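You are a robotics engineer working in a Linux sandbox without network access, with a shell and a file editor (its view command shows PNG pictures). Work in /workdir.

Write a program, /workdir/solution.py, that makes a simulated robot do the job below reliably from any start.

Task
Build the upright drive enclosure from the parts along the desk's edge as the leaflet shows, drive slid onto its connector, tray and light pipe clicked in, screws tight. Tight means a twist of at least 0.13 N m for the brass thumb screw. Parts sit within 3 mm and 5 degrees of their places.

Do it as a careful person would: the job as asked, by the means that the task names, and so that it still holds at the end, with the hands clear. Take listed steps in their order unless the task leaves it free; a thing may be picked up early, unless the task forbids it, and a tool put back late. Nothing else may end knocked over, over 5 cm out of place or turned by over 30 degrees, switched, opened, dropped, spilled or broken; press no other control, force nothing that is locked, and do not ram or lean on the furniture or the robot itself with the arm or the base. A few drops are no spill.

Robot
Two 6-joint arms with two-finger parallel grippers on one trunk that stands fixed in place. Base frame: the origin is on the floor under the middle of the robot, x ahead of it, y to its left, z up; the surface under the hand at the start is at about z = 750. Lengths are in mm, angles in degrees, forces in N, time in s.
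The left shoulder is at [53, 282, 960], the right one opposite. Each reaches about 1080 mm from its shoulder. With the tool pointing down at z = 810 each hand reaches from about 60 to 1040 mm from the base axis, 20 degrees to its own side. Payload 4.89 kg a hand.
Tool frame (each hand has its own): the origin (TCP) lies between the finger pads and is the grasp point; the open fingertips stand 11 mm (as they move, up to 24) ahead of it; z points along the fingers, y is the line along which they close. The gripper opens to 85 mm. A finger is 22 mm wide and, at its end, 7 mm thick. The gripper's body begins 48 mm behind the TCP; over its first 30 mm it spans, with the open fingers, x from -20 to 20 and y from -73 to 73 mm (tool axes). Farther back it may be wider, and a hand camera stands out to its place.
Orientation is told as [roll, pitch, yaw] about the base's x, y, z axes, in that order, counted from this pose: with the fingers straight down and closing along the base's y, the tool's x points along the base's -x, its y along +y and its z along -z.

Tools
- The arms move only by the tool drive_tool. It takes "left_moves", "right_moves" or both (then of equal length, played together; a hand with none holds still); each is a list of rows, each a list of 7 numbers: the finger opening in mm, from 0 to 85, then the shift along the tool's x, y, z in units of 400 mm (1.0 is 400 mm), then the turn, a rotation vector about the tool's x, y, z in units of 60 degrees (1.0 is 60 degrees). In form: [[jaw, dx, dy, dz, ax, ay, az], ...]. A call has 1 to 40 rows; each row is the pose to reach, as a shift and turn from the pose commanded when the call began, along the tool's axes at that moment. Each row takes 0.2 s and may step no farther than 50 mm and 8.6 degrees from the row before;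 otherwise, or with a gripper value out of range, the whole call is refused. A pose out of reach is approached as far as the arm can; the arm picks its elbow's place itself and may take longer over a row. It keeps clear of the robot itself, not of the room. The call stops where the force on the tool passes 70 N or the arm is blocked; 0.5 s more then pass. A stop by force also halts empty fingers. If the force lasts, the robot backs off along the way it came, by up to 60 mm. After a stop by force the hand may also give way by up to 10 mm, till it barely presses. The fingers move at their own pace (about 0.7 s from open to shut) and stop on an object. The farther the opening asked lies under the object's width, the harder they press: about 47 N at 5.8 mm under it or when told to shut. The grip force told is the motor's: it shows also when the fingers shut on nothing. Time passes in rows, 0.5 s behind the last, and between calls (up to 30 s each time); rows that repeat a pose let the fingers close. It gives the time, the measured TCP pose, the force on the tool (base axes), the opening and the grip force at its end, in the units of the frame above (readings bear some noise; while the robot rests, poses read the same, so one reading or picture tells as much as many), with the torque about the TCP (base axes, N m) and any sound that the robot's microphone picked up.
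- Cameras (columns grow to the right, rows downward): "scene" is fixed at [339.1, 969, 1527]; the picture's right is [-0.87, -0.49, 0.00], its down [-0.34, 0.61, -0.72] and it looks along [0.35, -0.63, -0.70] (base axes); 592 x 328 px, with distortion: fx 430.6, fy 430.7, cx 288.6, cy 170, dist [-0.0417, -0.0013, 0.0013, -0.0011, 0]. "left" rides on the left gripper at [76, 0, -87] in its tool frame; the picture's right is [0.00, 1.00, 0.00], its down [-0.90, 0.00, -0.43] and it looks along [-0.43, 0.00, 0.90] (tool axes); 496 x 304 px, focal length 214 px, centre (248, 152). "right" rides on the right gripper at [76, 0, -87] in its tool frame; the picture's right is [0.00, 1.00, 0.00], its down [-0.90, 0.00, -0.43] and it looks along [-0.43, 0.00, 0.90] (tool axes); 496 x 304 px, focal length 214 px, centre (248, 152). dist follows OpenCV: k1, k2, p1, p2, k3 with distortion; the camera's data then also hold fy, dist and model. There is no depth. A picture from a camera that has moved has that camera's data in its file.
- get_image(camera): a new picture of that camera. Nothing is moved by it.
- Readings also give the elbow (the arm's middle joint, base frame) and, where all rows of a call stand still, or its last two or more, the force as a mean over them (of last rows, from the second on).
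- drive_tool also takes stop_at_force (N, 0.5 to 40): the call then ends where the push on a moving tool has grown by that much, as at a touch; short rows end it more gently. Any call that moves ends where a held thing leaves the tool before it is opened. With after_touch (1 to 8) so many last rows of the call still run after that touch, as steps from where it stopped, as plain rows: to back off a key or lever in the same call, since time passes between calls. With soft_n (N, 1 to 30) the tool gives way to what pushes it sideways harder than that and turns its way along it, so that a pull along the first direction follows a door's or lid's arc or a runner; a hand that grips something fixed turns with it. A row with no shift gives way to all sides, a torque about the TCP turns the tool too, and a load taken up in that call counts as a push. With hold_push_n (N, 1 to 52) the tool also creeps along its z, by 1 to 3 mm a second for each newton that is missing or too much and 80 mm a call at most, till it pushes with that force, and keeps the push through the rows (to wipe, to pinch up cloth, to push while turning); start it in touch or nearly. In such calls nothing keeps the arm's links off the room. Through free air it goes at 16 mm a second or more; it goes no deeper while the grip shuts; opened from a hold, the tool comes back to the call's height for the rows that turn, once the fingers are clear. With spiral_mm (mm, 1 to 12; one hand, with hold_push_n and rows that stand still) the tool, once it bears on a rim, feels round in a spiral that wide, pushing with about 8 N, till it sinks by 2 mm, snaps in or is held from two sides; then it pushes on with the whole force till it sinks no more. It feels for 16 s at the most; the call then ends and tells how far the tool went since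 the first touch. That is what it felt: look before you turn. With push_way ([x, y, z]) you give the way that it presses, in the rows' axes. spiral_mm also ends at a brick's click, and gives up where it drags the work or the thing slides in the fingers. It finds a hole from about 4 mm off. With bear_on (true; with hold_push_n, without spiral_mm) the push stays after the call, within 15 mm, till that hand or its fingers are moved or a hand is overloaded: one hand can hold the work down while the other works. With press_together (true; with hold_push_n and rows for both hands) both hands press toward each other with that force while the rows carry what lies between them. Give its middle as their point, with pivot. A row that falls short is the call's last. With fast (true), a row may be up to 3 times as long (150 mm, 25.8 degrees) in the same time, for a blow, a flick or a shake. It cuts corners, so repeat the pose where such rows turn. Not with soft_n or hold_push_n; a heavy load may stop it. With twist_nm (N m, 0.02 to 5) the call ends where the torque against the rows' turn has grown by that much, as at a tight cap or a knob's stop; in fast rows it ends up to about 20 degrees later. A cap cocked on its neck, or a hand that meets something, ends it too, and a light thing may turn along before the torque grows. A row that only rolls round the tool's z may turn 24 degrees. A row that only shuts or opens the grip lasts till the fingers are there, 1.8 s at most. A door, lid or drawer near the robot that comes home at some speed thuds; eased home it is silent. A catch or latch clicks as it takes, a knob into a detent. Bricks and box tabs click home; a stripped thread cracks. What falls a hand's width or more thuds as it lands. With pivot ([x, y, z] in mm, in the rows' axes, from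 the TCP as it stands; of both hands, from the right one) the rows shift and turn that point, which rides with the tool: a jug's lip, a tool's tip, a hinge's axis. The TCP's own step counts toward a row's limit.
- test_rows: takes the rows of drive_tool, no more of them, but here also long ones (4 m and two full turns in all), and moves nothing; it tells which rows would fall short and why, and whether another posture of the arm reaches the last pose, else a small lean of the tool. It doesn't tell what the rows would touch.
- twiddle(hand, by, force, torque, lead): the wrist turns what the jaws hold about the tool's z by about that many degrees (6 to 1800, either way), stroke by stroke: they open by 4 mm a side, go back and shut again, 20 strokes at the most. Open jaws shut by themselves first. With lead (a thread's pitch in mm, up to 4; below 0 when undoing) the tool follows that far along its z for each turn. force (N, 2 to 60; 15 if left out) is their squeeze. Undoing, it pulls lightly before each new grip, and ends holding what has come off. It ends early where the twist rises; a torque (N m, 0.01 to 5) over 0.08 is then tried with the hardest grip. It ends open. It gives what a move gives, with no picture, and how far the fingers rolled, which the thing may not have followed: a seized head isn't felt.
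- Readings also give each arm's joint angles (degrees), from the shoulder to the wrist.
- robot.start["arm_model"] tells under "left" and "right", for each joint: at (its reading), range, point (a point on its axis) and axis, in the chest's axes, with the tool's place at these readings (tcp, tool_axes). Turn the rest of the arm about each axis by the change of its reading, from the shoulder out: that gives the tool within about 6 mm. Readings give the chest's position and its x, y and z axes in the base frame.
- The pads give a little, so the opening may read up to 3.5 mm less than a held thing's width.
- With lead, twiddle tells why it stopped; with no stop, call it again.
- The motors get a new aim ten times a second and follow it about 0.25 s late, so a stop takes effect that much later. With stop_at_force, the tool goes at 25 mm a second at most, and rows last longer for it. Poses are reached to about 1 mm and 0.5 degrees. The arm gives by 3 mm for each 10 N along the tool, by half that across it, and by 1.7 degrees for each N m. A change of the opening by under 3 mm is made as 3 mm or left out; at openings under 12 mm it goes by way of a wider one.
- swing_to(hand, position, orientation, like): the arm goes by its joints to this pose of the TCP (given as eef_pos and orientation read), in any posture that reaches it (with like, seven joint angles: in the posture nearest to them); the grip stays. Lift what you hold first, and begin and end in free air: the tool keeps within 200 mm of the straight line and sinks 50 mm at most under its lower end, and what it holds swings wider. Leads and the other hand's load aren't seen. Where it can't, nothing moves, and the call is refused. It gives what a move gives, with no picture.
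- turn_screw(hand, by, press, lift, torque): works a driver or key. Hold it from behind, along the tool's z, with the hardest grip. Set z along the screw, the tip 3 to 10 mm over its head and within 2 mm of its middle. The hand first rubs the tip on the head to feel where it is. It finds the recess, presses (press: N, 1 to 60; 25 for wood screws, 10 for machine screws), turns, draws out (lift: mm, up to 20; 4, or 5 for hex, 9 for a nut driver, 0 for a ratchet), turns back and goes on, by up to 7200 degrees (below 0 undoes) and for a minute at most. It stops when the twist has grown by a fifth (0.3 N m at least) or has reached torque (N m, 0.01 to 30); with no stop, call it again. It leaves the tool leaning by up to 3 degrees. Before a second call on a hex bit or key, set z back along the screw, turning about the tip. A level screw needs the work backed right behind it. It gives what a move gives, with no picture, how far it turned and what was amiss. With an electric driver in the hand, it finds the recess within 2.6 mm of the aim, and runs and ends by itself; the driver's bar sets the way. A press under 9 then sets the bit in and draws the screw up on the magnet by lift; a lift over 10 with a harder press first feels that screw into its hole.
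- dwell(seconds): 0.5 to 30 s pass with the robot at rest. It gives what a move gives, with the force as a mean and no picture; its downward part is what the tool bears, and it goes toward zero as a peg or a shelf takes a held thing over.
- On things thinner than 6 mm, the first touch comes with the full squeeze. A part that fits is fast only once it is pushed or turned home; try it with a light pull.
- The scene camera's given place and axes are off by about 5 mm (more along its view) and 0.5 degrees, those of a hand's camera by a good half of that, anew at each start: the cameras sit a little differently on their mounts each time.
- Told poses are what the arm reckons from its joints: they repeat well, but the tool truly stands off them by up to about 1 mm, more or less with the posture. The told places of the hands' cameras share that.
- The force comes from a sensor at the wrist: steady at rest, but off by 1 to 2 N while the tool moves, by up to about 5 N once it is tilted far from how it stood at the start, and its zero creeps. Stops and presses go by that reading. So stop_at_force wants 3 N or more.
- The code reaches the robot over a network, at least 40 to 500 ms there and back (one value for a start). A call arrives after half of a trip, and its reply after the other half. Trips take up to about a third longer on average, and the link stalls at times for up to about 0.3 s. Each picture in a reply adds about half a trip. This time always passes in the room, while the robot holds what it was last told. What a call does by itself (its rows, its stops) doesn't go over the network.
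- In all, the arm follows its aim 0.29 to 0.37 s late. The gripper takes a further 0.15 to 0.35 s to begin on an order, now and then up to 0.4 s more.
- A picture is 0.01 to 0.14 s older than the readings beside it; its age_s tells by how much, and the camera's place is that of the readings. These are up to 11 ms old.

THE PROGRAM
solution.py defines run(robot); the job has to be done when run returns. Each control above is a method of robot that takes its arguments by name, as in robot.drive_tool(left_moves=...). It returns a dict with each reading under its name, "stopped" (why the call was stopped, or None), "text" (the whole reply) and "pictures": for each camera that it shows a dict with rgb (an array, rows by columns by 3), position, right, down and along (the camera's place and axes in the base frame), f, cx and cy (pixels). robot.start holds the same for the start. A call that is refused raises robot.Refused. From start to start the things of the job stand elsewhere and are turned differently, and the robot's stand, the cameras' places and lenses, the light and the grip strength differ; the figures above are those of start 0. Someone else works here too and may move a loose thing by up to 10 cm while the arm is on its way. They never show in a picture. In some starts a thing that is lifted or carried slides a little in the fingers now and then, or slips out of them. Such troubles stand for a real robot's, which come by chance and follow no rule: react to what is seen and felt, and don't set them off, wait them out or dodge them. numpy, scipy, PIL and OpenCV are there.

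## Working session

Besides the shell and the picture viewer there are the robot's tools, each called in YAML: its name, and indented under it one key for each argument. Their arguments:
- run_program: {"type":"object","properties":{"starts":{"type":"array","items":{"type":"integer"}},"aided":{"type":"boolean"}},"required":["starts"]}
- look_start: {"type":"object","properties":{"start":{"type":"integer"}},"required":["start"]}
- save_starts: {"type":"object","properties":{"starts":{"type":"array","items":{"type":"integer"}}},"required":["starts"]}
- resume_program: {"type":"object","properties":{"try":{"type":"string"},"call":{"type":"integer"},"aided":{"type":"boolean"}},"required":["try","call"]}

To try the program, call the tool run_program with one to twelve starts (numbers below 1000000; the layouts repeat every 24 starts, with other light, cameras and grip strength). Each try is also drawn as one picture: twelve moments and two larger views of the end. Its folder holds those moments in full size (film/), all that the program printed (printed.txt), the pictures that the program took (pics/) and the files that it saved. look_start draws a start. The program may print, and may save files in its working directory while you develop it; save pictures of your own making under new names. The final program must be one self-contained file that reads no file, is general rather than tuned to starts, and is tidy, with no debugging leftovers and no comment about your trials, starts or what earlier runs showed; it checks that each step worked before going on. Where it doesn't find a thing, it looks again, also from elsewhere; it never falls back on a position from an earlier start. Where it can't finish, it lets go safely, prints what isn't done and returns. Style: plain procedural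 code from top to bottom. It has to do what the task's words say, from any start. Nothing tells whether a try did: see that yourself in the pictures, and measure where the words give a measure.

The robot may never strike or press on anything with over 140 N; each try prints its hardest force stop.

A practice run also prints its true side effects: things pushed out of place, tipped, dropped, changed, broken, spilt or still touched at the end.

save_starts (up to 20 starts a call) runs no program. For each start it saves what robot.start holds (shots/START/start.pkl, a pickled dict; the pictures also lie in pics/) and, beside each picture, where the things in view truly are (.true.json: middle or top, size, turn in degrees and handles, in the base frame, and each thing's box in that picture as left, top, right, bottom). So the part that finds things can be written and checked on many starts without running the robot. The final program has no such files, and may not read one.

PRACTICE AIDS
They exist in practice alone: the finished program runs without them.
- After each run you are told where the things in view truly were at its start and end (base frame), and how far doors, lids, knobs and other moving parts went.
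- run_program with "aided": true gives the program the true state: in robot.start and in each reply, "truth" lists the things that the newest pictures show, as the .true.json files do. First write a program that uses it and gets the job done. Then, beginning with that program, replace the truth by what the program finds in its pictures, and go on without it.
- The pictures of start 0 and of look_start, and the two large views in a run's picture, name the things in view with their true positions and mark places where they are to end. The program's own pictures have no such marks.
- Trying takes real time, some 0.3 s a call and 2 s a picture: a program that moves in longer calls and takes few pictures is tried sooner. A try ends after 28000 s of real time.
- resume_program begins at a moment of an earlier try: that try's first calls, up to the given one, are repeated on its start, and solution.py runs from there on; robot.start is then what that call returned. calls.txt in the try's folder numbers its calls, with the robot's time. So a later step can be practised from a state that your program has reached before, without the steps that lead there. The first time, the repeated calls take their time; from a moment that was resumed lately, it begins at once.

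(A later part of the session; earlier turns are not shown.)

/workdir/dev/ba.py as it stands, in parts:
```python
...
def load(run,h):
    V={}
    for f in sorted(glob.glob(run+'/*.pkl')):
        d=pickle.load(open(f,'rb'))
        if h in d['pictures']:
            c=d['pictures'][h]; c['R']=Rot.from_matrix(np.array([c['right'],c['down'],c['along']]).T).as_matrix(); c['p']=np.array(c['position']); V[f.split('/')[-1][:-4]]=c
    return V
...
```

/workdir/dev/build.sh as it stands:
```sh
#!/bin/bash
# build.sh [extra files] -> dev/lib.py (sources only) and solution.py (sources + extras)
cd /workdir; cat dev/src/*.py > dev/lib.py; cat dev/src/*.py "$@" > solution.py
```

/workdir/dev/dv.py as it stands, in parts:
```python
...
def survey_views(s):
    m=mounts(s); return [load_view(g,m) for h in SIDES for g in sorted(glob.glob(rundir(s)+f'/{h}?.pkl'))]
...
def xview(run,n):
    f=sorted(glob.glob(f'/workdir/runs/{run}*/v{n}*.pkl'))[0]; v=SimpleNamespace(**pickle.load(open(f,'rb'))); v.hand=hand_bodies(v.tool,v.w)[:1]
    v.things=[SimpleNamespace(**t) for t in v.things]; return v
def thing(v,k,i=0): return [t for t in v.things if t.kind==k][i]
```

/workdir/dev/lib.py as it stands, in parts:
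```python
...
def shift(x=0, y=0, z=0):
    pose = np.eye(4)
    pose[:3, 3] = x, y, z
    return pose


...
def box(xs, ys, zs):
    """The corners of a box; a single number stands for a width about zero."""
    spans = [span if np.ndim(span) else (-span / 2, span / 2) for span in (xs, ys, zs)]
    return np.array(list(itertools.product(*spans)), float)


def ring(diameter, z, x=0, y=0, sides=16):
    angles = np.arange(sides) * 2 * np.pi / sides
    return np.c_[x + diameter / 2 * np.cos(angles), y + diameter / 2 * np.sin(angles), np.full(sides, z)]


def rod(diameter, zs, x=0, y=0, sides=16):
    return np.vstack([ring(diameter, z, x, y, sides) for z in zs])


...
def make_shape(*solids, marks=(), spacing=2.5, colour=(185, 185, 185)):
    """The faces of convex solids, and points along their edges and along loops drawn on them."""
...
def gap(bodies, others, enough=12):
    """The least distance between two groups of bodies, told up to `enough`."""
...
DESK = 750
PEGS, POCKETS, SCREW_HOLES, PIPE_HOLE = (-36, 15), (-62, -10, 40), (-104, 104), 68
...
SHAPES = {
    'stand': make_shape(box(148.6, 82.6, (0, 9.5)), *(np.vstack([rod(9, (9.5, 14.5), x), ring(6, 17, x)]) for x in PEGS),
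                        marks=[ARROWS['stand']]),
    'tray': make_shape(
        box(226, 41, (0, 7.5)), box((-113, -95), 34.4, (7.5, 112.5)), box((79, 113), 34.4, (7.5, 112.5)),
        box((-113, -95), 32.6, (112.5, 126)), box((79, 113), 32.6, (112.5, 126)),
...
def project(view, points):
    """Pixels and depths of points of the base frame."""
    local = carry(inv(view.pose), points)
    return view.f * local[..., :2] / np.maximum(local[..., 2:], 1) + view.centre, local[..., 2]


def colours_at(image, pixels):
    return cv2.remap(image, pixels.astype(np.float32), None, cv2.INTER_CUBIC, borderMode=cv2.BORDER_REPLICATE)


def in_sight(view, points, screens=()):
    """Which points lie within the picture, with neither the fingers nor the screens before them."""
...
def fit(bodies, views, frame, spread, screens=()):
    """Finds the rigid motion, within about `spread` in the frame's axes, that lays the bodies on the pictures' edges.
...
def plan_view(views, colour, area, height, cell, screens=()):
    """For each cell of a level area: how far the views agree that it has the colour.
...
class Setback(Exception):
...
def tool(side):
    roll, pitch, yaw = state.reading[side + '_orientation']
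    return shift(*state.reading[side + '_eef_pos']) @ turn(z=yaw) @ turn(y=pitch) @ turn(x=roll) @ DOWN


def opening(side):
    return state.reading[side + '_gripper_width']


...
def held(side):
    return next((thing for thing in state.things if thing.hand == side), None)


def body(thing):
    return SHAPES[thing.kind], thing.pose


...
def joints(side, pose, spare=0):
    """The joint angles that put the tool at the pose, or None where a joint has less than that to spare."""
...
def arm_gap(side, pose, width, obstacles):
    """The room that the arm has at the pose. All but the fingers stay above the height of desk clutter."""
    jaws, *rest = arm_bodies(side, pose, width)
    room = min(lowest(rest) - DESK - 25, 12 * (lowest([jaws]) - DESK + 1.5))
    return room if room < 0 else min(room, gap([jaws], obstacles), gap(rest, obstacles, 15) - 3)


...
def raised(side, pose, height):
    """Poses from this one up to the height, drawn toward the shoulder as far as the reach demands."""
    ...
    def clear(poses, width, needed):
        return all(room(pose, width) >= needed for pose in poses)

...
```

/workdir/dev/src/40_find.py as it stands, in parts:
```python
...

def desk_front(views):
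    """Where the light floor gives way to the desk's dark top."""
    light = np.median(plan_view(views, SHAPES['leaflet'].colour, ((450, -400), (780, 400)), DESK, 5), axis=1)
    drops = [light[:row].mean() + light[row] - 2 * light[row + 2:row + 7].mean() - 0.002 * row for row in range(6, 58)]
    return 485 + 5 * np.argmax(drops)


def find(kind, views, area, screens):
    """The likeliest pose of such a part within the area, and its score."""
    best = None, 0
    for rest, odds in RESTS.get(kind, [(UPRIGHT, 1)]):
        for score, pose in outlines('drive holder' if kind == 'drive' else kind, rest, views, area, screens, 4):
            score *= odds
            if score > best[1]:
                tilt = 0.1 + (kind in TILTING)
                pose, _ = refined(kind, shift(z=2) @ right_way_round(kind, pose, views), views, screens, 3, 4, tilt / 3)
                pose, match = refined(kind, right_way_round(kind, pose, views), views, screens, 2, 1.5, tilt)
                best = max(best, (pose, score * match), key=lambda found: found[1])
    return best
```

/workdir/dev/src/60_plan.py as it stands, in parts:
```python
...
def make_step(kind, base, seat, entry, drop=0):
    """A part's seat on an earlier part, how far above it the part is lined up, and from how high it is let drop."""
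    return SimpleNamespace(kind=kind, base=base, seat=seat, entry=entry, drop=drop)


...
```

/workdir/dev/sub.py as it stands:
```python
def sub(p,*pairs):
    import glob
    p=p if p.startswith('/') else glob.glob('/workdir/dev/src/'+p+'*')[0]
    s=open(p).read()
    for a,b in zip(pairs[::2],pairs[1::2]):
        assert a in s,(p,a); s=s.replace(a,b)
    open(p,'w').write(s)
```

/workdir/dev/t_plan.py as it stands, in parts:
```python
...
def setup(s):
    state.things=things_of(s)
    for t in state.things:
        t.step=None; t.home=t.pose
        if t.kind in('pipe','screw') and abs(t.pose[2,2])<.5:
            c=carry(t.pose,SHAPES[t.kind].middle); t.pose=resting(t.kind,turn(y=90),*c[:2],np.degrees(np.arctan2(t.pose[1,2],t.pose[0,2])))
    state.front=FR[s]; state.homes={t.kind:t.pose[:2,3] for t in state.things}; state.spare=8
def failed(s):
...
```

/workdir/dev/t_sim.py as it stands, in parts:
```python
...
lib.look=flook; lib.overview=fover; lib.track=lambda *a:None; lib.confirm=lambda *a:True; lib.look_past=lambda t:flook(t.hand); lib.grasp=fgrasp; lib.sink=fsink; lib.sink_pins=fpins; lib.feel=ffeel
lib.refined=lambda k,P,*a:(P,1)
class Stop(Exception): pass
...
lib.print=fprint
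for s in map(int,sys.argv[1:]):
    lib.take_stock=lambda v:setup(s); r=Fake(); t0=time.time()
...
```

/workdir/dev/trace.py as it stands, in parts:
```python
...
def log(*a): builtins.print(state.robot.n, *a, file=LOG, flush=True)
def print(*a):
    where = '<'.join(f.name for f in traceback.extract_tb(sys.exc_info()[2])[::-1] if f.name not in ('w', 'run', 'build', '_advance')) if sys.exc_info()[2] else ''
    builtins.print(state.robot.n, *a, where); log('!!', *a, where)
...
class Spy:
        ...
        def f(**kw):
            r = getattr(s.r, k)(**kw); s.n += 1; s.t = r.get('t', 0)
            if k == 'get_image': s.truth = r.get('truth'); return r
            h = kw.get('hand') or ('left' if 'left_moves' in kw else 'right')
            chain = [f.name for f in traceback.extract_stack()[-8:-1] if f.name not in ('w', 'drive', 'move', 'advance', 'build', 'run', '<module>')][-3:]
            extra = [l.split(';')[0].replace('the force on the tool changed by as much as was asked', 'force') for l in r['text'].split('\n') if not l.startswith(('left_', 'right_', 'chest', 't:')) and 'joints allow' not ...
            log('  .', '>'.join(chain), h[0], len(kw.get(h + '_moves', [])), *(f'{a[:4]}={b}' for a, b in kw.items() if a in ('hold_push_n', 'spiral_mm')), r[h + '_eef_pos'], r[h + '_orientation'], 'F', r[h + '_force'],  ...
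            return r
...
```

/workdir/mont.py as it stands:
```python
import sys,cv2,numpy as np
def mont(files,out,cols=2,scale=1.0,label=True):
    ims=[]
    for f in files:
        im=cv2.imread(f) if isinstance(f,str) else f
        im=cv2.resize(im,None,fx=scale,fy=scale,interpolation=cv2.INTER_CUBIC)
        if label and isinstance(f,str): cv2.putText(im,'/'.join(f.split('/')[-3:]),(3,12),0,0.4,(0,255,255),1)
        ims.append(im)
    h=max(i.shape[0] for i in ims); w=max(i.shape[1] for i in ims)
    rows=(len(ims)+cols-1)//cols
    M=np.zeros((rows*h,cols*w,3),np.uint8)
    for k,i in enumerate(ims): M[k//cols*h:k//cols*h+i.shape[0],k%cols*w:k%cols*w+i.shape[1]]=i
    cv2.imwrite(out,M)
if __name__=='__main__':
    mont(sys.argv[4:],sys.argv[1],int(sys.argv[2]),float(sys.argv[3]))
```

```bash
cd /workdir && sed -i 's/state.spare=8$/state.spare=8; state.shunned=[]/' dev/t_plan.py && cat > /tmp/a.py <<'E'
import sys; sys.argv=['x','23']
exec(open('/workdir/dev/t_sim.py').read().replace("for s in map","_route=lib.route\ndef r2(*a):\n    global A; A=a; return _route(*a)\nlib.route=r2\nfor s in map"))
side,goal,obs=A; load=held(side); print(load and load.kind, goal[:3,3], joints(side,goal), tool(side)[:3,3], joints(side,tool(side)))
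for nm,P in (('start',tool(side)),('goal',goal)):
  for p in raised(side,P,P[2,3]+200): print(nm,p[:3,3],arm_gap(side,p,opening(side),obs), load and gap([(SHAPES[load.kind],p@load.in_hand)],obs))
E
dev/py /tmp/a.py 2>&1 | tail -32
```

```text
   Setback: the pad does not sit right.
  File "", line 1429, in advance
    fit_in(thing, step, inv(seat_of(step)) @ shift(z=-step.drop) @ hold.at @ inv(hold.pose), views)
    ~~~~~~^^^^^^^^^^^^^^^^^^^^^^^^^^^^^^^^^^^^^^^^^^^^^^^^^^^^^^^^^^^^^^^^^^^^^^^^^^^^^^^^^^^^^^^^^
  File "", line 1397, in fit_in
    raise Setback(f'the {kind} does not sit right')

23 calls 94 rows 1502 pics 41 14s
None [766.7  218.25 918.89] [   4.44   31.5    88.34  134.56   87.04 -145.18] [766.7  218.25 918.89] [   4.44   31.5    88.34  134.56   87.04 -145.18]
start [766.7  218.25 918.89] 12 None
start [766.7  218.25 943.89] 12 None
start [766.7  218.25 968.89] 12 None
start [766.7  218.25 993.89] 12 None
start [ 766.7   218.25 1018.89] 12 None
start [ 766.7   218.25 1043.89] 12 None
start [ 766.7   218.25 1068.89] 12 None
start [ 766.7   218.25 1093.89] 12 None
start [ 766.7   218.25 1118.89] 12 None
goal [766.7  218.25 918.89] 12 None
goal [766.7  218.25 943.89] 12 None
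goal [766.7  218.25 968.89] 12 None
goal [766.7  218.25 993.89] 12 None
goal [ 766.7   218.25 1018.89] 12 None
goal [ 766.7   218.25 1043.89] 12 None
goal [ 766.7   218.25 1068.89] 12 None
goal [ 766.7   218.25 1093.89] 12 None
goal [ 766.7   218.25 1118.89] 12 None
```

```bash
cd /workdir && sed -i 's/^lib.refined=lambda k,P,\*a:(P,1)/lib.refined=lambda k,P,*a:(P,0.5+0.5*any(np.allclose(P,t.pose) for t in state.things))/' dev/t_sim.py && dev/py /tmp/a.py 2>&1 | grep -v '~~\|File' | tail -32 | cut -c1-200
```

```text
   Setback: the right arm has no free way.
    fit_in(thing, step, inv(seat_of(step)) @ shift(z=-step.drop) @ hold.at @ inv(hold.pose), views)
    travel(side, over(step.entry + 6, -5 * (kind == 'board')) @ inv(thing.in_hand))
    raise Setback(f'the {side} arm has no free way')

23 calls 148 rows 2373 pics 62 19s
board [837.51  82.65 907.05] [16.9  68.01 22.64 91.74 60.02 92.19] [ 763.05 -333.69  894.74] [-14.63  36.    82.96 109.72  58.32  73.05]
start [ 763.05 -333.69  894.74] 12 12
start [ 763.05 -333.69  916.96] 12 12
start [ 763.05 -333.69  939.18] 12 12
start [ 763.05 -333.69  961.41] 12 12
start [ 763.05 -333.69  983.63] 12 12
start [ 763.05 -333.69 1005.85] 12 12
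start [ 763.05 -333.69 1028.07] 12 12
start [ 763.05 -333.69 1050.29] 12 12
start [ 763.05 -333.69 1072.52] 12 12
start [ 763.05 -333.69 1094.74] 12 12
goal [837.51  82.65 907.05] 7.031197855720677 5.800000000000011
goal [837.51  82.65 932.05] 12 5.800000000000011
goal [837.51  82.65 957.05] 12 5.800000000000011
goal [829.11  77.22 982.05] 12 2.7294077491413304
goal [ 824.91   74.51 1007.05] 12 12
goal [ 816.52   69.08 1032.05] 12 12
goal [ 808.12   63.65 1057.05] 12 12
goal [ 799.72   58.22 1082.05] 12 12
goal [ 791.32   52.79 1107.05] 12 12
```

```bash
cd /workdir && cat > /tmp/e.py <<'E'
from sub import sub
sub('50', '''itertools.product((11, 5, min(leaving, arriving)), levels)''', '''itertools.product((11, 5, min(2, leaving, arriving)), levels)''',
'''clear(up, before, leaving) and clear(down, after, arriving)''', '''clear(up, before, min(needed, leaving)) and clear(down, after, min(needed, arriving))''')
E
dev/py /tmp/e.py; dev/py dev/t_sim.py 23 | tail -3; cat > /tmp/a.py <<'E'
from dv import *
for r,ns in ('027_start18',['0066','0068','0073','0075']),('027_start19',['0060','0062']),('027_start4',['0063','0065']):
    V=[xview(r,f[-8:-4]) for f in sorted(glob.glob(f'/workdir/runs/{r}/v0*.pkl')) if ns[0]<=f[-8:-4]<=ns[-1] or abs(int(f[-8:-4])-int(ns[0]))<3]
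    P=thing(V[-1],'stand').pose; scr=[body(t) for t in V[-1].things if t.kind!='stand']
    out=[]
    for nm,sh in ('plate',make_shape(box(148.6,82.6,(0,9.5)))),('plate2',make_shape(box(148,82,(0,10)))),('plate3',make_shape(box(150,84,(0,8)))),('plate4',make_shape(np.vstack([box(150,84,(0,8.5)),box(147,81,(10,10))]))),('pegs',make_shape(*(np.vstack([rod(9, (9.5, 14.5), x), ring(6, 17, x)]) for x in PEGS))):
        mo,m=fit([(sh,P)],V,P,(1,1,1.5,.1,.1,.5),scr); out.append('%s z %.1f m %.2f'%(nm,(mo@P)[2,3],m))
    print(r,len(V),out)
E
dev/py /tmp/a.py
```

```text
   The enclosure is built.
23 calls 361 rows 5430 pics 134 36s
027_start18 4 ['plate z 749.1 m 0.62', 'plate2 z 748.9 m 0.59', 'plate3 z 749.8 m 0.53', 'plate4 z 748.8 m 0.52', 'pegs z 749.3 m 0.58']
027_start19 2 ['plate z 750.1 m 0.77', 'plate2 z 750.3 m 0.78', 'plate3 z 750.6 m 0.51', 'plate4 z 750.5 m 0.59', 'pegs z 750.7 m 0.43']
027_start4 2 ['plate z 749.4 m 0.75', 'plate2 z 749.2 m 0.76', 'plate3 z 749.7 m 0.55', 'plate4 z 749.7 m 0.56', 'pegs z 749.9 m 0.71']
```

```bash
cd /workdir && cat > /tmp/e.py <<'E'
from sub import sub
sub('60', "make_step('tray', 'stand', shift(z=10), 14)", "make_step('tray', 'stand', shift(z=11), 14)")
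E
dev/py /tmp/e.py; dev/build.sh dev/trace.py
```

```text
(no output)
```

run_program:
  starts: [0,1,2,18,19,4]
  aided: true

```text
start 0: the program ran to its end; ended at 1317 s after 543 calls; force stops 0; side effects: none; picture: runs/032_start0/film.png
truly, at the start (base frame, mm): enclosure stand middle [886.0, -18.0, 758.0], turned -81.0 degrees; damper pad middle [820.0, 158.0, 755.0], turned -102.0 degrees; damper pad middle [732.0, -89.0, 755.0], turned 161.0 degrees; bridge board middle [762.0, -326.0, 802.0], turned 0.0 degrees; locking wedge middle [762.0, -280.0, 806.0], turned -90.0 degrees; drive rail middle [753.0, 44.0, 757.0], turned -108.0 degrees; upright sleeve middle [884.0, 200.0, 810.0], turned -89.0 degrees; upright tray middle [890.0, -300.0, 769.0], turned -92.0 degrees; archive drive middle [734.0, 217.0, 805.0], turned -9.0 degrees; brass thumb screw middle [844.0, -152.0, 761.0], turned 127.0 degrees; brass thumb screw middle [720.0, -171.0, 760.0], turned 81.0 degrees; light pipe middle [704.0, -266.0, 756.0], turned 146.0 degrees; archive drive holder middle [734.0, 217.0, 761.0], turned -99.0 degrees; enclosure parts holder middle [762.0, -235.0, 760.0], turned -90.0 degrees; rail holder middle [802.0, -10.0, 755.0], turned -90.0 degrees; enclosure leaflet middle [861.0, 580.0, 883.0], turned -89.0 degrees
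truly, at the end (base frame, mm): enclosure stand middle [860.0, -39.0, 758.0], turned -90.0 degrees; damper pad middle [820.0, 158.0, 755.0], turned -102.0 degrees; damper pad middle [946.0, 175.0, 755.0], turned -158.0 degrees; bridge board middle [762.0, -326.0, 802.0], turned 0.0 degrees; locking wedge middle [762.0, -280.0, 806.0], turned -90.0 degrees; drive rail middle [753.0, 44.0, 757.0], turned -108.0 degrees; upright sleeve middle [892.0, 200.0, 810.0], turned -90.0 degrees; upright tray middle [860.0, -39.0, 823.0], turned -90.0 degrees; archive drive middle [734.0, 217.0, 805.0], turned -9.0 degrees; brass thumb screw middle [856.0, -272.0, 761.0], turned 7.0 degrees; brass thumb screw middle [720.0, -171.0, 760.0], turned 81.0 degrees; archive drive holder middle [734.0, 217.0, 761.0], turned -99.0 degrees; enclosure leaflet middle [861.0, 580.0, 883.0], turned -89.0 degrees; hard drive middle [1035.0, 475.0, 763.0], turned -86.0 degrees; rail holder middle [802.0, -10.0, 755.0], turned -90.0 degrees; solid state drive middle [1165.0, 455.0, 753.0], turned -95.0 degrees
truly, parts that move: screw box lid turns from 0 (shut) to 150 (open) degrees: -0 at the start, -0 to -0 on the way, -0 at the end
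210 Setback: the left arm was stopped on its way. travel<put_down<advance<advance
475 Setback: the left arm was stopped on its way. travel<put_down<advance<advance
538 Setback: the sleeve came down on something. put_down<advance<advance
543 Not fitted: pad, pad, board, drive, wedge, rail, sleeve, screw, screw, pipe.

start 1: the program ran to its end; ended at 882 s after 314 calls; force stops 0; side effects: none; picture: runs/032_start1/film.png
truly, at the start (base frame, mm): enclosure stand middle [911.0, -6.0, 758.0], turned -18.0 degrees; damper pad middle [902.0, -177.0, 755.0], turned 46.0 degrees; damper pad middle [706.0, 49.0, 755.0], turned 38.0 degrees; bridge board middle [756.0, -322.0, 802.0], turned 0.0 degrees; locking wedge middle [755.0, -276.0, 806.0], turned -90.0 degrees; drive rail middle [760.0, 7.0, 763.0], turned -90.0 degrees; upright sleeve middle [881.0, 201.0, 810.0], turned -92.0 degrees; upright tray middle [898.0, -373.0, 769.0], turned -109.0 degrees; archive drive middle [788.0, 188.0, 805.0], turned 7.0 degrees; brass thumb screw middle [696.0, -127.0, 761.0], turned 37.0 degrees; brass thumb screw middle [711.0, -72.0, 761.0], turned 80.0 degrees; light pipe middle [774.0, -374.0, 756.0], turned -95.0 degrees; enclosure parts holder middle [755.0, -231.0, 760.0], turned -90.0 degrees; archive drive holder middle [788.0, 188.0, 761.0], turned -83.0 degrees; rail holder middle [761.0, 7.0, 755.0], turned -90.0 degrees
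truly, at the end (base frame, mm): enclosure stand middle [836.0, -7.0, 758.0], turned -74.0 degrees; damper pad middle [944.0, 153.0, 755.0], turned 97.0 degrees; damper pad middle [902.0, -177.0, 755.0], turned 46.0 degrees; damper pad middle [819.0, 53.0, 769.0], turned -75.0 degrees; bridge board middle [756.0, -322.0, 802.0], turned 0.0 degrees; locking wedge middle [755.0, -276.0, 806.0], turned -90.0 degrees; drive rail middle [760.0, 7.0, 763.0], turned -90.0 degrees; upright sleeve middle [881.0, 201.0, 810.0], turned -92.0 degrees; upright tray middle [836.0, -7.0, 823.0], turned -74.0 degrees; archive drive middle [788.0, 188.0, 805.0], turned 7.0 degrees; brass thumb screw middle [696.0, -127.0, 761.0], turned 37.0 degrees; brass thumb screw middle [711.0, -72.0, 761.0], turned 80.0 degrees; light pipe middle [774.0, -374.0, 756.0], turned -95.0 degrees
truly, parts that move: screw box lid turns from 0 (shut) to 150 (open) degrees: -0 at the start, -0 to -0 on the way, -0 at the end
53 Setback: the right arm was stopped on its way. travel<put_down<advance<advance
100 Setback: the stand did not come along. pick_up<advance<advance
312 Setback: the pad does not sit right. fit_in<advance<advance
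314 Not fitted: pad, pad, pad, board, drive, wedge, rail, sleeve, screw, screw, pipe.

start 2: the program ran to its end; ended at 431 s after 143 calls; force stops 0; side effects: enc stand on the floor; picture: runs/032_start2/film.png
truly, at the start (base frame, mm): enclosure stand middle [922.0, 59.0, 758.0], turned -92.0 degrees; damper pad middle [814.0, 399.0, 755.0], turned 52.0 degrees; bridge board middle [724.0, -268.0, 802.0], turned -10.0 degrees; locking wedge middle [732.0, -223.0, 806.0], turned -100.0 degrees; drive rail middle [735.0, 67.0, 757.0], turned 89.0 degrees; upright sleeve middle [879.0, 303.0, 810.0], turned -88.0 degrees; upright tray middle [904.0, -244.0, 769.0], turned -111.0 degrees; archive drive middle [724.0, 305.0, 805.0], turned 5.0 degrees; brass thumb screw middle [816.0, -22.0, 761.0], turned 137.0 degrees; brass thumb screw middle [848.0, -230.0, 761.0], turned -53.0 degrees; light pipe middle [811.0, -69.0, 756.0], turned 31.0 degrees; enclosure parts holder middle [740.0, -179.0, 760.0], turned -100.0 degrees; archive drive holder middle [725.0, 305.0, 761.0], turned -85.0 degrees; rail holder middle [802.0, 90.0, 755.0], turned -90.0 degrees
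truly, at the end (base frame, mm): enclosure stand middle [518.0, -76.0, 8.0], turned -119.0 degrees; damper pad middle [814.0, 399.0, 755.0], turned 52.0 degrees; bridge board middle [724.0, -268.0, 802.0], turned -10.0 degrees; locking wedge middle [732.0, -223.0, 806.0], turned -100.0 degrees; drive rail middle [735.0, 67.0, 757.0], turned 89.0 degrees; upright sleeve middle [879.0, 303.0, 810.0], turned -88.0 degrees; upright tray middle [904.0, -244.0, 769.0], turned -111.0 degrees; archive drive middle [724.0, 305.0, 805.0], turned 5.0 degrees; brass thumb screw middle [816.0, -22.0, 761.0], turned 137.0 degrees; brass thumb screw middle [848.0, -230.0, 761.0], turned -53.0 degrees; light pipe middle [811.0, -69.0, 756.0], turned 31.0 degrees
truly, parts that move: screw box lid turns from 0 (shut) to 150 (open) degrees: -0 at the start, -0 to -0 on the way, -0 at the end; black enclosure power switch turns from -12 (shut) to 12 (open) degrees: -12 at the start, -12 to -12 on the way, -12 at the end
65 Setback: the stand is not where it was. track<track<inspect<advance<advance
104 Setback: the stand is not where it was. track<track<inspect<pick_up<advance<advance
142 Setback: the stand is not where it was. track<track<inspect<pick_up<advance<advance
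143 Not fitted: stand, tray, pad, pad, pad, board, drive, wedge, rail, sleeve, screw, screw, pipe.

start 18: the program ran to its end; ended at 2180 s after 721 calls; force stops 0; side effects: none; picture: runs/032_start18/film.png
truly, at the start (base frame, mm): enclosure stand middle [833.0, 37.0, 758.0], turned -97.0 degrees; damper pad middle [694.0, -2.0, 755.0], turned -76.0 degrees; damper pad middle [642.0, 259.0, 755.0], turned 35.0 degrees; bridge board middle [707.0, -275.0, 802.0], turned 0.0 degrees; locking wedge middle [707.0, -229.0, 806.0], turned -90.0 degrees; drive rail middle [888.0, -135.0, 757.0], turned -74.0 degrees; upright sleeve middle [817.0, 269.0, 810.0], turned -86.0 degrees; upright tray middle [807.0, -230.0, 813.0], turned 81.0 degrees; archive drive middle [729.0, 217.0, 805.0], turned 3.0 degrees; brass thumb screw middle [683.0, 4.0, 771.0], turned -113.0 degrees; brass thumb screw middle [661.0, -46.0, 761.0], turned -107.0 degrees; light pipe middle [634.0, 105.0, 756.0], turned -89.0 degrees; archive drive holder middle [729.0, 217.0, 761.0], turned -87.0 degrees; enclosure leaflet middle [776.0, 632.0, 883.0], turned -80.0 degrees; enclosure parts holder middle [707.0, -184.0, 760.0], turned -90.0 degrees; hard drive middle [985.0, 525.0, 763.0], turned -86.0 degrees
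truly, at the end (base frame, mm): enclosure stand middle [819.0, 5.0, 758.0], turned -89.0 degrees; upright sleeve middle [818.0, 5.0, 829.0], turned -89.0 degrees; upright tray middle [819.0, 5.0, 823.0], turned -89.0 degrees; brass thumb screw middle [821.0, -99.0, 889.0], turned -178.0 degrees; light pipe middle [820.0, -63.0, 887.0], turned 151.0 degrees; enclosure leaflet middle [776.0, 632.0, 883.0], turned -80.0 degrees
truly, parts that move: screw box lid turns from 0 (shut) to 150 (open) degrees: -0 at the start, -0 to -0 on the way, -0 at the end
475 Setback: the rail does not sit right. fit_in<advance<advance
721 The enclosure is built.

start 19: the program ran to its end; ended at 1402 s after 511 calls; force stops 0; side effects: none; picture: runs/032_start19/film.png
truly, at the start (base frame, mm): enclosure stand middle [845.0, -56.0, 758.0], turned 88.0 degrees; damper pad middle [763.0, -87.0, 755.0], turned 142.0 degrees; damper pad middle [845.0, -324.0, 755.0], turned 114.0 degrees; damper pad middle [726.0, -365.0, 755.0], turned -175.0 degrees; bridge board middle [662.0, -376.0, 802.0], turned 0.0 degrees; locking wedge middle [662.0, -330.0, 806.0], turned -90.0 degrees; drive rail middle [639.0, -2.0, 757.0], turned -102.0 degrees; upright sleeve middle [796.0, 155.0, 810.0], turned 133.0 degrees; upright tray middle [775.0, -288.0, 813.0], turned -90.0 degrees; archive drive middle [649.0, 159.0, 805.0], turned -1.0 degrees; brass thumb screw middle [711.0, -244.0, 761.0], turned -50.0 degrees; brass thumb screw middle [637.0, -134.0, 761.0], turned 6.0 degrees; light pipe middle [595.0, -459.0, 756.0], turned 65.0 degrees; archive drive holder middle [649.0, 159.0, 761.0], turned -91.0 degrees; enclosure parts holder middle [662.0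, -285.0, 760.0], turned -90.0 degrees; rail holder middle [702.0, -60.0, 755.0], turned -90.0 degrees
truly, at the end (base frame, mm): enclosure stand middle [845.0, -51.0, 758.0], turned 88.0 degrees; bridge board middle [847.0, 17.0, 816.0], turned 178.0 degrees; locking wedge middle [842.0, -140.0, 820.0], turned 88.0 degrees; drive rail middle [648.0, -24.0, 757.0], turned -90.0 degrees; upright sleeve middle [796.0, 157.0, 810.0], turned 134.0 degrees; upright tray middle [845.0, -51.0, 823.0], turned 88.0 degrees; archive drive middle [844.0, -61.0, 825.0], turned 178.0 degrees; brass thumb screw middle [711.0, -244.0, 761.0], turned -50.0 degrees; brass thumb screw middle [637.0, -134.0, 761.0], turned 6.0 degrees; light pipe middle [595.0, -459.0, 756.0], turned 65.0 degrees; enclosure leaflet middle [750.0, 491.0, 883.0], turned -87.0 degrees; enclosure parts holder middle [662.0, -285.0, 760.0], turned -90.0 degrees
truly, parts that move: screw box lid turns from 0 (shut) to 150 (open) degrees: -0 at the start, -0 to -0 on the way, -0 at the end; black enclosure power switch turns from -12 (shut) to 12 (open) degrees: -12 at the start, -12 to -12 on the way, -12 at the end
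350 Setback: the drive has moved. fit_in<advance<advance
429 Setback: the drive has moved. fit_in<advance<advance
499 Setback: the drive has moved. fit_in<advance<advance
511 Not fitted: rail, sleeve, screw, screw, pipe.

start 4: the program ran to its end; ended at 1986 s after 661 calls; force stops 2, the hardest at 110 N; side effects: none; picture: runs/032_start4/film.png
truly, at the start (base frame, mm): enclosure stand middle [845.0, 48.0, 760.0], turned -14.0 degrees; damper pad middle [640.0, 108.0, 755.0], turned 113.0 degrees; damper pad middle [594.0, -61.0, 755.0], turned 51.0 degrees; damper pad middle [826.0, 153.0, 755.0], turned 120.0 degrees; bridge board middle [662.0, -276.0, 802.0], turned 0.0 degrees; locking wedge middle [662.0, -230.0, 806.0], turned -90.0 degrees; drive rail middle [708.0, 69.0, 763.0], turned -75.0 degrees; upright sleeve middle [848.0, 268.0, 812.0], turned 19.0 degrees; upright tray middle [818.0, -210.0, 769.0], turned 27.0 degrees; archive drive middle [648.0, 287.0, 805.0], turned 12.0 degrees; brass thumb screw middle [608.0, -192.0, 761.0], turned -140.0 degrees; brass thumb screw middle [703.0, -368.0, 761.0], turned 151.0 degrees; light pipe middle [739.0, -51.0, 756.0], turned -44.0 degrees; archive drive holder middle [648.0, 287.0, 761.0], turned -78.0 degrees; enclosure parts holder middle [662.0, -185.0, 760.0], turned -90.0 degrees; rail holder middle [709.0, 69.0, 755.0], turned -75.0 degrees
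truly, at the end (base frame, mm): enclosure stand middle [668.0, -86.0, 766.0], turned 78.0 degrees; upright sleeve middle [653.0, -83.0, 834.0], turned 78.0 degrees; upright tray middle [654.0, -83.0, 829.0], turned 78.0 degrees; archive drive middle [650.0, -93.0, 831.0], turned 168.0 degrees; brass thumb screw middle [663.0, 22.0, 894.0], turned 148.0 degrees; brass thumb screw middle [619.0, -182.0, 894.0], turned 135.0 degrees; light pipe middle [688.0, -84.0, 757.0], turned -140.0 degrees; rail holder middle [708.0, 69.0, 755.0], turned -75.0 degrees; archive drive holder middle [648.0, 287.0, 761.0], turned -78.0 degrees; enclosure parts holder middle [597.0, -218.0, 760.0], turned -62.0 degrees
truly, parts that move: screw box lid turns from 0 (shut) to 150 (open) degrees: -0 at the start, -0 to -0 on the way, -0 at the end; black enclosure power switch turns from -12 (shut) to 12 (open) degrees: -12 at the start, -12 to -12 on the way, -12 at the end
595 Setback: the screw does not run down and tighten. tighten<fit_in<advance<advance
654 Setback: the sleeve has moved. fit_in<advance<advance
655 Setback: the left arm was stopped on its way. travel<put_down<free_hands
661 Not fitted: screw, pipe.
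```

```bash
cd /workdir; cat > dev/lg <<'E'
#!/bin/bash
# lg RUN_startS from to [regex] : log lines
awk -v a=$2 -v b=$3 '$1>=a && $1<=b' /workdir/runs/$1/log.txt | grep -E "${4:-.}" | sed 's/, / /g; s/  */ /g; s/stopped in row/stop/; s/ (\(left\|right\) hand)//' | cut -c1-${W:-190}
E
chmod +x dev/lg
dev/lg 032_start1 33 53 'MOVE|SITE|confirm|set_jaws|pick_up r|put_down'; dev/lg 032_start1 54 62; dev/lg 032_start1 96 100;  echo; dev/lg 032_start2 33 62 'MOVE|SITE|confirm|set_jaws|pick_up [rl]|put_down|inhand'
```

```text
33 SITE (836.0 -8.0 750.0 yaw -75.0 up [0. 0.])
33 MOVE stand : stand (910.5 -6.1 747.4 yaw -18.0 up [0.1 1. ]) right z [ 0. 0.3 -0.9] at [-10.5 -0.4 32.2] 
39 confirm stand True [-0.8 -0.1 0.4 -0. 0. -0.3] 0.60 [-0.1 0. 0. -0. 0. -0.1] 0.57
51 . pick_up>grasp>set_jaws r 4 [902.4 -4.8 781.4] [0.0 -20.3 71.8] F [-0.6 -0.1 0.7] w 59.9
52 . pick_up r 6 [902.2 -4.2 816.3] [0.1 -20.3 71.8] F [-0.3 -0.1 -5.1] w 59.9
53 . put_down>travel r 30 [832.2 2.2 899.4] [0.1 -20.2 14.6] F [0.2 0.1 0.4] w 17.6 stop 27: the held thing left the tool
53 !! Setback: the right arm was stopped on its way. travel<put_down<advance<advance
54 . free_hands>let_go>set_jaws r 4 [832.5 2.2 899.5] [0.2 -20.2 14.7] F [-0.4 0.6 0.0] w 29.7
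55 . _run_code>free_hands>let_go r 6 [816.7 -1.9 941.3] [0.2 -20.2 14.7] F [-0.2 0.3 1.0] w 29.7
56 . free_hands>rest>travel r 40 [519.5 -450.8 1089.0] [-1.2 -2.7 1.9] F [0.1 0.3 0.1] w 29.7
57 . free_hands>rest>travel r 7 [449.5 -470.2 1079.9] [-0.1 0.3 0.2] F [0.1 -0.6 1.1] w 29.7
58 . _run_code>overview>travel l 22 [665.0 425.1 1060.0] [0.2 -0.1 0.0] F [-0.5 0.6 0.4] w 85.1
60 . _run_code>overview>travel l 15 [685.1 205.0 1060.5] [-0.1 0.1 0.0] F [0.4 1.0 -0.5] w 85.1
62 . _run_code>overview>travel l 14 [804.8 144.7 1060.4] [0.0 -8.0 0.0] F [-0.1 0.2 0.4] w 85.1
96 confirm stand True [-0. -0.1 -0.1 -0. -0. 0.1] 0.72 [-0. -0.1 -0. -0. -0. 0. ] 0.67
97 . pick_up>grasp>settle r 3 [842.7 4.7 809.8] [0.1 -9.9 10.4] F [0.8 0.1 0.7] w 72.5
98 . pick_up>grasp>feel r 8 [847.7 5.1 781.3] [0.1 -9.9 10.4] F [-0.2 0.1 1.1] w 72.5
99 . pick_up>grasp>set_jaws r 4 [847.5 5.4 781.7] [0.4 -9.6 10.3] F [-0.3 -0.8 1.3] w 59.9
100 . pick_up r 6 [847.1 5.5 798.3] [0.2 -9.7 10.3] F [0.4 -0.6 1.1] w 0.0 stop 4: the held thing left the tool
100 !! Setback: the stand did not come along. pick_up<advance<advance

33 SITE (500.0 -92.0 750.0 yaw -90.0 up [0. 0.])
33 MOVE stand : stand (921.7 58.6 749.5 yaw -91.8 up [-0.3 0.9]) left z [ 0. 0.2 -1. ] at [-10.5 -2.1 31.2] 
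42 confirm stand True [ 0.5 0. -0.5 0. -0. 0.1] 0.72 [ 0.1 0. -0.1 0. 0. 0. ] 0.67
52 . pick_up>grasp>set_jaws l 4 [919.9 69.5 780.8] [-0.1 -10.0 -2.3] F [-4.4 2.9 5.7] w 60.2
53 . pick_up l 6 [920.1 70.0 815.9] [0.0 -10.0 -2.3] F [0.0 -0.1 -7.0] w 60.2
54 . put_down>travel l 40 [527.7 -86.4 953.9] [0.1 -9.8 -0.3] F [0.0 -0.3 -6.2] w 60.2
55 . put_down>travel l 9 [497.4 -82.1 806.7] [-0.3 -9.9 0.3] F [0.0 -0.2 -5.9] w 60.2
56 inhand stand [-0.1 0.1 0.6 -0. 0.1 -0.3] 0.61 [ 0.1 0. 0.2 -0.1 0.1 -0.3] 0.54 TRUE-mid [ 0.2 -0.3 -0.2] yaw -89 tilt 0
57 . put_down>line_up>settle l 3 [497.4 -81.4 796.2] [-0.3 -9.8 0.3] F [0.0 -0.7 -6.0] w 60.2
58 . put_down>feel l 12 [497.3 -82.1 772.0] [-0.3 -9.8 0.3] F [0.0 -0.4 -6.5] w 60.2
59 . put_down>let_go>set_jaws l 4 [497.3 -82.1 772.0] [-0.3 -9.8 0.3] F [0.0 0.0 -0.4] w 72.0 heard: thud
60 . put_down>let_go l 6 [489.9 -81.4 816.3] [-0.3 -9.9 0.3] F [-0.2 0.1 -0.2] w 72.0
```

```bash
cd /workdir && for s in 0 1 2 4 18 19; do grep -m1 STOCK runs/032_start$s/log.txt | cut -c1-14; done; cat > /tmp/a.py <<'E'
from dv import *
V=[xview('032_start2',f[-8:-4]) for f in sorted(glob.glob('/workdir/runs/032_start2/v0*.pkl'))[:15]]
L=plan_view(V, SHAPES['leaflet'].colour, ((450, -400), (780, 400)), DESK, 5); print(np.median(L,axis=1)); print(pickle.load(open('/workdir/dev/front.pkl','rb')))
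cv2.imwrite('/workdir/v/a.png',np.hstack([V[1].rgb[:,:,::-1],V[9].rgb[:,:,::-1]]))
E
dev/py /tmp/a.py
```

```text
33 STOCK 670 s
33 STOCK 665 s
33 STOCK 490 s
33 STOCK 575 s
33 STOCK 620 s
33 STOCK 570 s
[0.18 0.17 0.17 0.18 0.19 0.21 0.22 0.2  0.18 0.19 0.21 0.17 0.17 0.18 0.19 0.21 0.19 0.24 0.25 0.28 0.27 0.37 0.37 0.38 0.37 0.37 0.35 0.37 0.36 0.35 0.34 0.34 0.34 0.32 0.3  0.28 0.28 0.33 0.33 0.32 0.3  0.28 0.28
 0.26 0.23 0.21 0.22 0.22 0.22 0.23 0.25 0.27 0.29 0.29 0.29 0.28 0.27 0.27 0.25 0.24 0.24 0.23 0.23 0.21 0.21 0.2 ]
{0: np.int64(670), 1: np.int64(665), 2: np.int64(665), 3: np.int64(670), 4: np.int64(575), 5: np.int64(620), 6: np.int64(670), 7: np.int64(620), 8: np.int64(670), 9: np.int64(570), 10: np.int64(625), 11: np.int64(670), 12: np.int64(620), 13: np.int64(625), 14: np.int64(625), 15: np.int64(670), 16: np.int64(670), 17: np.int64(670), 18: np.int64(620), 19: np.int64(575), 20: np.int64(620), 21: np.int64(670), 22: np.int64(625), 23: np.int64(670)}
```

View /workdir/v/a.png

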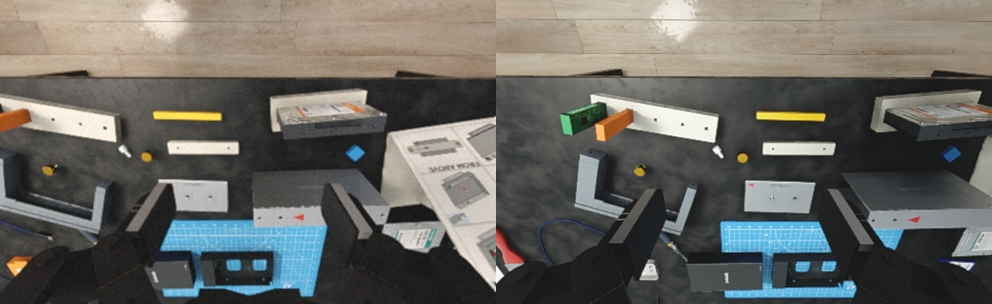

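```bash
cd /workdir && cat > /tmp/e.py <<'E'
from sub import sub
import re
s=open('/workdir/dev/src/40_find.py').read()
a=s.index('def desk_front'); b=s.index('def find(')
s=s[:a]+'''def desk_front(views):
    """Where, all along the desk and from every side, the floor gives way to its darker top."""
    grid = np.mgrid[480:780:3, -400:401:20, DESK:DESK + 1].transpose(1, 2, 3, 0)[:, :, 0]
    drops, counts = 0, 1
    for view in views:
        seen = in_sight(view, grid.reshape(-1, 3)).reshape(grid.shape[:2])
        levels = np.log(colours_at(view.rgb, project(view, grid)[0]).mean(axis=2) + 30)
        drops += (levels[:-4] - levels[4:]) * (seen[:-4] & seen[4:])
        counts += seen[:-4] & seen[4:]
    return grid[np.median(drops / counts, axis=1).argmax() + 2, 0, 0]


'''+s[b:]
open('/workdir/dev/src/40_find.py','w').write(s)
E
dev/py /tmp/e.py; cat > /tmp/a.py <<'E'
from dv import *
import inspect as I
src=I.getsource(lib.desk_front).replace("return grid[","m=np.median(drops / counts, axis=1); i=m.argmax(); return round(m[i],2), round(np.delete(m,range(i-4,i+5)).max(),2), grid["); exec(src)
print([tuple(map(float,desk_front(survey_views(s)))) for s in range(24)])
E
dev/py /tmp/a.py; dev/lg 032_start0 33 545 'MOVE|SITE|!!|left the tool|misfit [a-z]' | cut -c1-170
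```

```text
[(0.44, 0.05, 669.0), (0.45, 0.04, 669.0), (0.37, 0.06, 669.0), (0.35, 0.04, 672.0), (0.34, 0.06, 576.0), (0.44, 0.13, 618.0), (0.45, 0.04, 669.0), (0.43, 0.04, 624.0), (0.35, 0.07, 669.0), (0.38, 0.17, 573.0), (0.45, 0.07, 624.0), (0.39, 0.06, 669.0), (0.45, 0.09, 624.0), (0.45, 0.12, 624.0), (0.45, 0.09, 624.0), (0.43, 0.05, 672.0), (0.35, 0.04, 669.0), (0.44, 0.06, 669.0), (0.41, 0.09, 618.0), (0.46, 0.18, 567.0), (0.46, 0.16, 624.0), (0.42, 0.04, 669.0), (0.39, 0.11, 624.0), (0.46, 0.05, 669.0)]
33 SITE (860.0 -40.0 750.0 yaw -90.0 up [0. 0.])
33 MOVE stand : screw (844.8 -152.6 760.2 yaw 0.5 up [0. 0.]) right z [ 0. 0. -1.] at [-0. 0. 26.4] -> (856.0 -272.0 761.0 yaw 0.0 up [0. 0.])
51 MOVE stand : stand (885.9 -18.0 749.0 yaw -81.0 up [-0.3 0.9]) right z [ 0. 0.2 -1. ] at [-10.5 -2.1 31.2] 
78 MOVE tray : tray (953.4 -302.6 770.7 yaw -92.0 up [ 0.1 87.9]) right z [-0. -0.9 -0.3] at [ 96. 11.7 112.3] -> (804.0 -512.0 750.0 yaw 120.0 up [0. 0.])
110 MOVE tray : tray (804.0 -512.0 750.0 yaw 120.0 up [-0. -0.]) right z [-0.1 0. -1. ] at [10.5 0. 35.6] 
151 misfit tray [-0.2 -0.3 0.5 0.3 -0.1 0. ] 0.55 TRUE-mid [-0.8 0.9 0.4] yaw -90 tilt 0
151 MOVE pad : pad (731.9 -89.4 749.5 yaw 71.5 up [0. 0.]) right z [ 0.3 0. -1. ] at [ 0.7 0. 32.2] 
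196 misfit pad [-0.1 -0.8 -0.4 -3.3 0. 0.5] 0.30 TRUE-mid [-0.6 -0. -0.4] yaw -180 tilt 0
196 MOVE pad : sleeve (884.1 199.4 749.7 yaw -88.5 up [-0. 0.2]) left z [ 0. 0. -1.] at [-75. 0. 112.6] -> (892.0 200.0 750.0 yaw -90.0 up [0. 0.])
210 . put_down>travel l 7 [892.0 275.0 898.1] [-0.5 0.3 89.8] F [-0.8 -1.2 -0.1] w 26.0 stop 7: the held thing left the tool
210 !! Setback: the left arm was stopped on its way. travel<put_down<advance<advance
247 MOVE pad : sleeve (888.0 195.8 749.4 yaw -89.2 up [-0. 0.3]) left z [ 0. 0. -1.] at [-75. 0. 112.6] -> (892.0 200.0 750.0 yaw -90.0 up [0. 0.])
271 MOVE pad : sleeve (892.0 200.0 750.0 yaw -90.0 up [0. 0.]) left z [ 0. 0. -1.] at [-75. 0. 112.6] -> (892.0 200.0 750.0 yaw -90.0 up [0. 0.])
288 MOVE pad : sleeve (892.0 200.0 750.0 yaw -90.0 up [0. 0.]) left z [ 0. 0. -1.] at [-75. 0. 112.6] -> (892.0 200.0 750.0 yaw -90.0 up [0. 0.])
307 MOVE pad : sleeve (892.0 200.0 750.0 yaw -90.0 up [0. 0.]) left z [ 0. 0. -1.] at [-75. 0. 112.6] -> (892.0 200.0 750.0 yaw -90.0 up [0. 0.])
327 MOVE pad : sleeve (892.0 200.0 750.0 yaw -90.0 up [0. 0.]) left z [ 0. 0. -1.] at [-75. 0. 112.6] -> (892.0 200.0 750.0 yaw -90.0 up [0. 0.])
349 MOVE pad : sleeve (892.0 200.0 750.0 yaw -90.0 up [0. 0.]) left z [ 0. 0. -1.] at [-75. 0. 112.6] -> (892.0 200.0 750.0 yaw -90.0 up [0. 0.])
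368 MOVE pad : sleeve (892.0 200.0 750.0 yaw -90.0 up [0. 0.]) left z [ 0. 0. -1.] at [-75. 0. 112.6] -> (892.0 200.0 750.0 yaw -90.0 up [0. 0.])
395 MOVE pad : sleeve (892.0 200.0 750.0 yaw -90.0 up [0. 0.]) left z [ 0. 0. -1.] at [-75. 0. 112.6] -> (892.0 200.0 750.0 yaw -90.0 up [0. 0.])
413 MOVE pad : sleeve (892.0 200.0 750.0 yaw -90.0 up [0. 0.]) left z [ 0. 0. -1.] at [-75. 0. 112.6] -> (892.0 200.0 750.0 yaw -90.0 up [0. 0.])
437 MOVE pad : sleeve (892.0 200.0 750.0 yaw -90.0 up [0. 0.]) left z [ 0. 0. -1.] at [-75. 0. 112.6] -> (892.0 200.0 750.0 yaw -90.0 up [0. 0.])
455 MOVE pad : sleeve (892.0 200.0 750.0 yaw -90.0 up [0. 0.]) left z [ 0. 0. -1.] at [-75. 0. 112.6] -> (892.0 200.0 750.0 yaw -90.0 up [0. 0.])
475 . put_down>travel l 6 [891.7 274.0 898.3] [-0.3 0.4 90.1] F [-2.3 -0.6 6.9] w 0.0 stop 6: the held thing left the tool
475 !! Setback: the left arm was stopped on its way. travel<put_down<advance<advance
512 MOVE pad : sleeve (893.1 199.0 749.5 yaw -91.2 up [-0. 0.2]) left z [ 0. 0. -1.] at [-75. 0. 112.6] -> (892.0 200.0 750.0 yaw -90.0 up [0. 0.])
538 !! Setback: the sleeve came down on something. put_down<advance<advance
543 !! Not fitted: pad pad board drive wedge rail sleeve screw screw pipe. 
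```

```bash
cd /workdir && W=150 dev/lg 032_start0 196 540 'inhand'; W=150 dev/lg 032_start0 207 211;  W=150 dev/lg 032_start0 473 476; W=150 dev/lg 032_start0 526 543 | grep -v settle
```

```text
261 inhand sleeve [-0.3 -0. 0.3 0. 0. -0.1] 0.74 [-0. -0. 0. 0. -0. -0.1] 0.73 TRUE-mid [0.2 0.7 0.4] yaw -90 tilt 0
284 inhand sleeve [-0.2 -0.1 0. -0. -0. -0.3] 0.75 [-0. -0.1 -0. -0. -0. -0.3] 0.74 TRUE-mid [0.1 0.1 0.8] yaw -90 tilt 0
303 inhand sleeve [-0.4 0.1 -0.1 0. 0.1 -0.1] 0.75 [-0.1 0.1 -0.1 0. 0. -0.1] 0.70 TRUE-mid [-0.1 0.7 0.2] yaw -90 tilt 1
322 inhand sleeve [-0.1 -0. 0.3 0. 0. -0.1] 0.75 [ 0. -0. 0.1 0. -0. -0.1] 0.73 TRUE-mid [ 0.2 -0. 0.2] yaw -90 tilt 0
342 inhand sleeve [-0.2 -0. -0.1 -0. 0.1 0. ] 0.77 [-0. -0.1 -0.1 -0. 0. 0. ] 0.76 TRUE-mid [-0.2 -0. 0.4] yaw -90 tilt 0
362 inhand sleeve [-0.3 -0.1 0.3 -0. -0.1 -0.2] 0.74 [-0. -0.1 0.1 -0. -0.1 -0.1] 0.71 TRUE-mid [-0.6 0.8 0.5] yaw -90 tilt 0
384 inhand sleeve [-0.4 -0. 0.3 -0. -0.1 -0. ] 0.75 [-0. -0.1 0. -0. -0.1 -0. ] 0.72 TRUE-mid [ 0. -0.1 0.4] yaw -90 tilt 0
408 inhand sleeve [-0.3 -0. 0.4 0. 0. -0.4] 0.74 [ 0. -0. 0.1 0. -0. -0.4] 0.71 TRUE-mid [ 0.3 -0.1 0.3] yaw -90 tilt 0
429 inhand sleeve [-0.5 0. -0.1 0. -0. -0.2] 0.76 [-0.1 0. -0.1 -0. -0. -0.2] 0.71 TRUE-mid [ 0.7 -0.1 0.8] yaw -90 tilt 0
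451 inhand sleeve [-0.2 0.1 0. 0. -0. 0.1] 0.74 [-0. 0.1 -0. -0. -0. 0.1] 0.74 TRUE-mid [-0.3 -0.2 0.2] yaw -90 tilt 0
528 inhand sleeve [-0.1 -0.1 0.4 -0. 0. -0.3] 0.74 [ 0. -0.1 0.1 0. -0. -0.3] 0.71 TRUE-mid [-0.4 0.6 0.5] yaw -90 tilt 0
207 . pick_up>grasp>feel l 8 [881.6 274.2 862.6] [0.0 0.3 91.5] F [-0.7 -0.2 0.1] w 52.4
208 . pick_up>grasp>set_jaws l 4 [881.7 274.2 862.6] [0.0 0.3 91.5] F [-0.8 0.0 -0.1] w 40.4
209 . pick_up l 6 [881.3 274.1 897.0] [0.3 0.2 91.5] F [-0.8 -0.5 -3.7] w 40.4
210 . put_down>travel l 7 [892.0 275.0 898.1] [-0.5 0.3 89.8] F [-0.8 -1.2 -0.1] w 26.0 stop 7: the held thing left the tool
210 !! Setback: the left arm was stopped on its way. travel<put_down<advance<advance
211 . free_hands>let_go>set_jaws l 4 [891.9 274.9 898.2] [-0.5 0.3 89.8] F [-1.0 -1.1 0.1] w 38.0
473 . pick_up>grasp>set_jaws l 4 [892.0 275.5 862.7] [-0.2 0.0 89.8] F [-1.0 0.0 -0.3] w 40.4
474 . pick_up l 6 [892.1 276.3 897.9] [0.0 -0.2 89.7] F [-0.5 -0.3 -3.6] w 40.4
475 . put_down>travel l 6 [891.7 274.0 898.3] [-0.3 0.4 90.1] F [-2.3 -0.6 6.9] w 0.0 stop 6: the held thing left the tool
475 !! Setback: the left arm was stopped on its way. travel<put_down<advance<advance
476 . free_hands>let_go>set_jaws l 4 [891.8 274.0 898.1] [-0.2 0.4 90.1] F [-0.8 -0.1 -0.6] w 12.0
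526 . pick_up l 6 [894.4 274.1 897.5] [0.0 0.1 88.5] F [-1.0 -1.1 -3.6] w 40.4
527 . put_down>travel l 6 [892.2 274.2 888.7] [-0.2 0.3 90.0] F [-0.7 -0.1 -3.2] w 40.4
528 inhand sleeve [-0.1 -0.1 0.4 -0. 0. -0.3] 0.74 [ 0. -0.1 0.1 0. -0. -0.3] 0.71 TRUE-mid [-0.4 0.6 0.5] yaw -90 tilt 0
538 . put_down>feel l 13 [890.7 276.0 869.9] [-0.7 0.3 90.1] F [-1.3 -1.4 -1.4] w 40.4 stop 5: force
538 !! Setback: the sleeve came down on something. put_down<advance<advance
539 . _run_module_as_main>_run_code>give_up l 30 [891.0 276.2 870.0] [-0.9 0.5 90.2] F [-0.9 -0.4 -2.8] w 40.4 stop 3: force
540 . give_up>let_go>set_jaws l 4 [891.0 276.2 870.0] [-0.9 0.5 90.2] F [-0.9 -0.5 -0.6] w 52.8
541 . _run_code>give_up>let_go l 6 [890.1 276.0 914.5] [-1.0 0.5 90.2] F [-0.6 -0.4 -0.4] w 52.8
542 . _run_module_as_main>_run_code>give_up l 7 [890.5 275.7 1060.4] [-1.0 0.5 90.2] F [-0.5 -0.6 -0.4] w 52.8
543 . _run_module_as_main>_run_code>give_up r 1 [450.3 -470.4 1079.6] [0.2 -0.2 -0.3] F [-0.2 0.1 -1.1] w 85.2
543 !! Not fitted: pad pad board drive wedge rail sleeve screw screw pipe. 
543 END cpu 118
```

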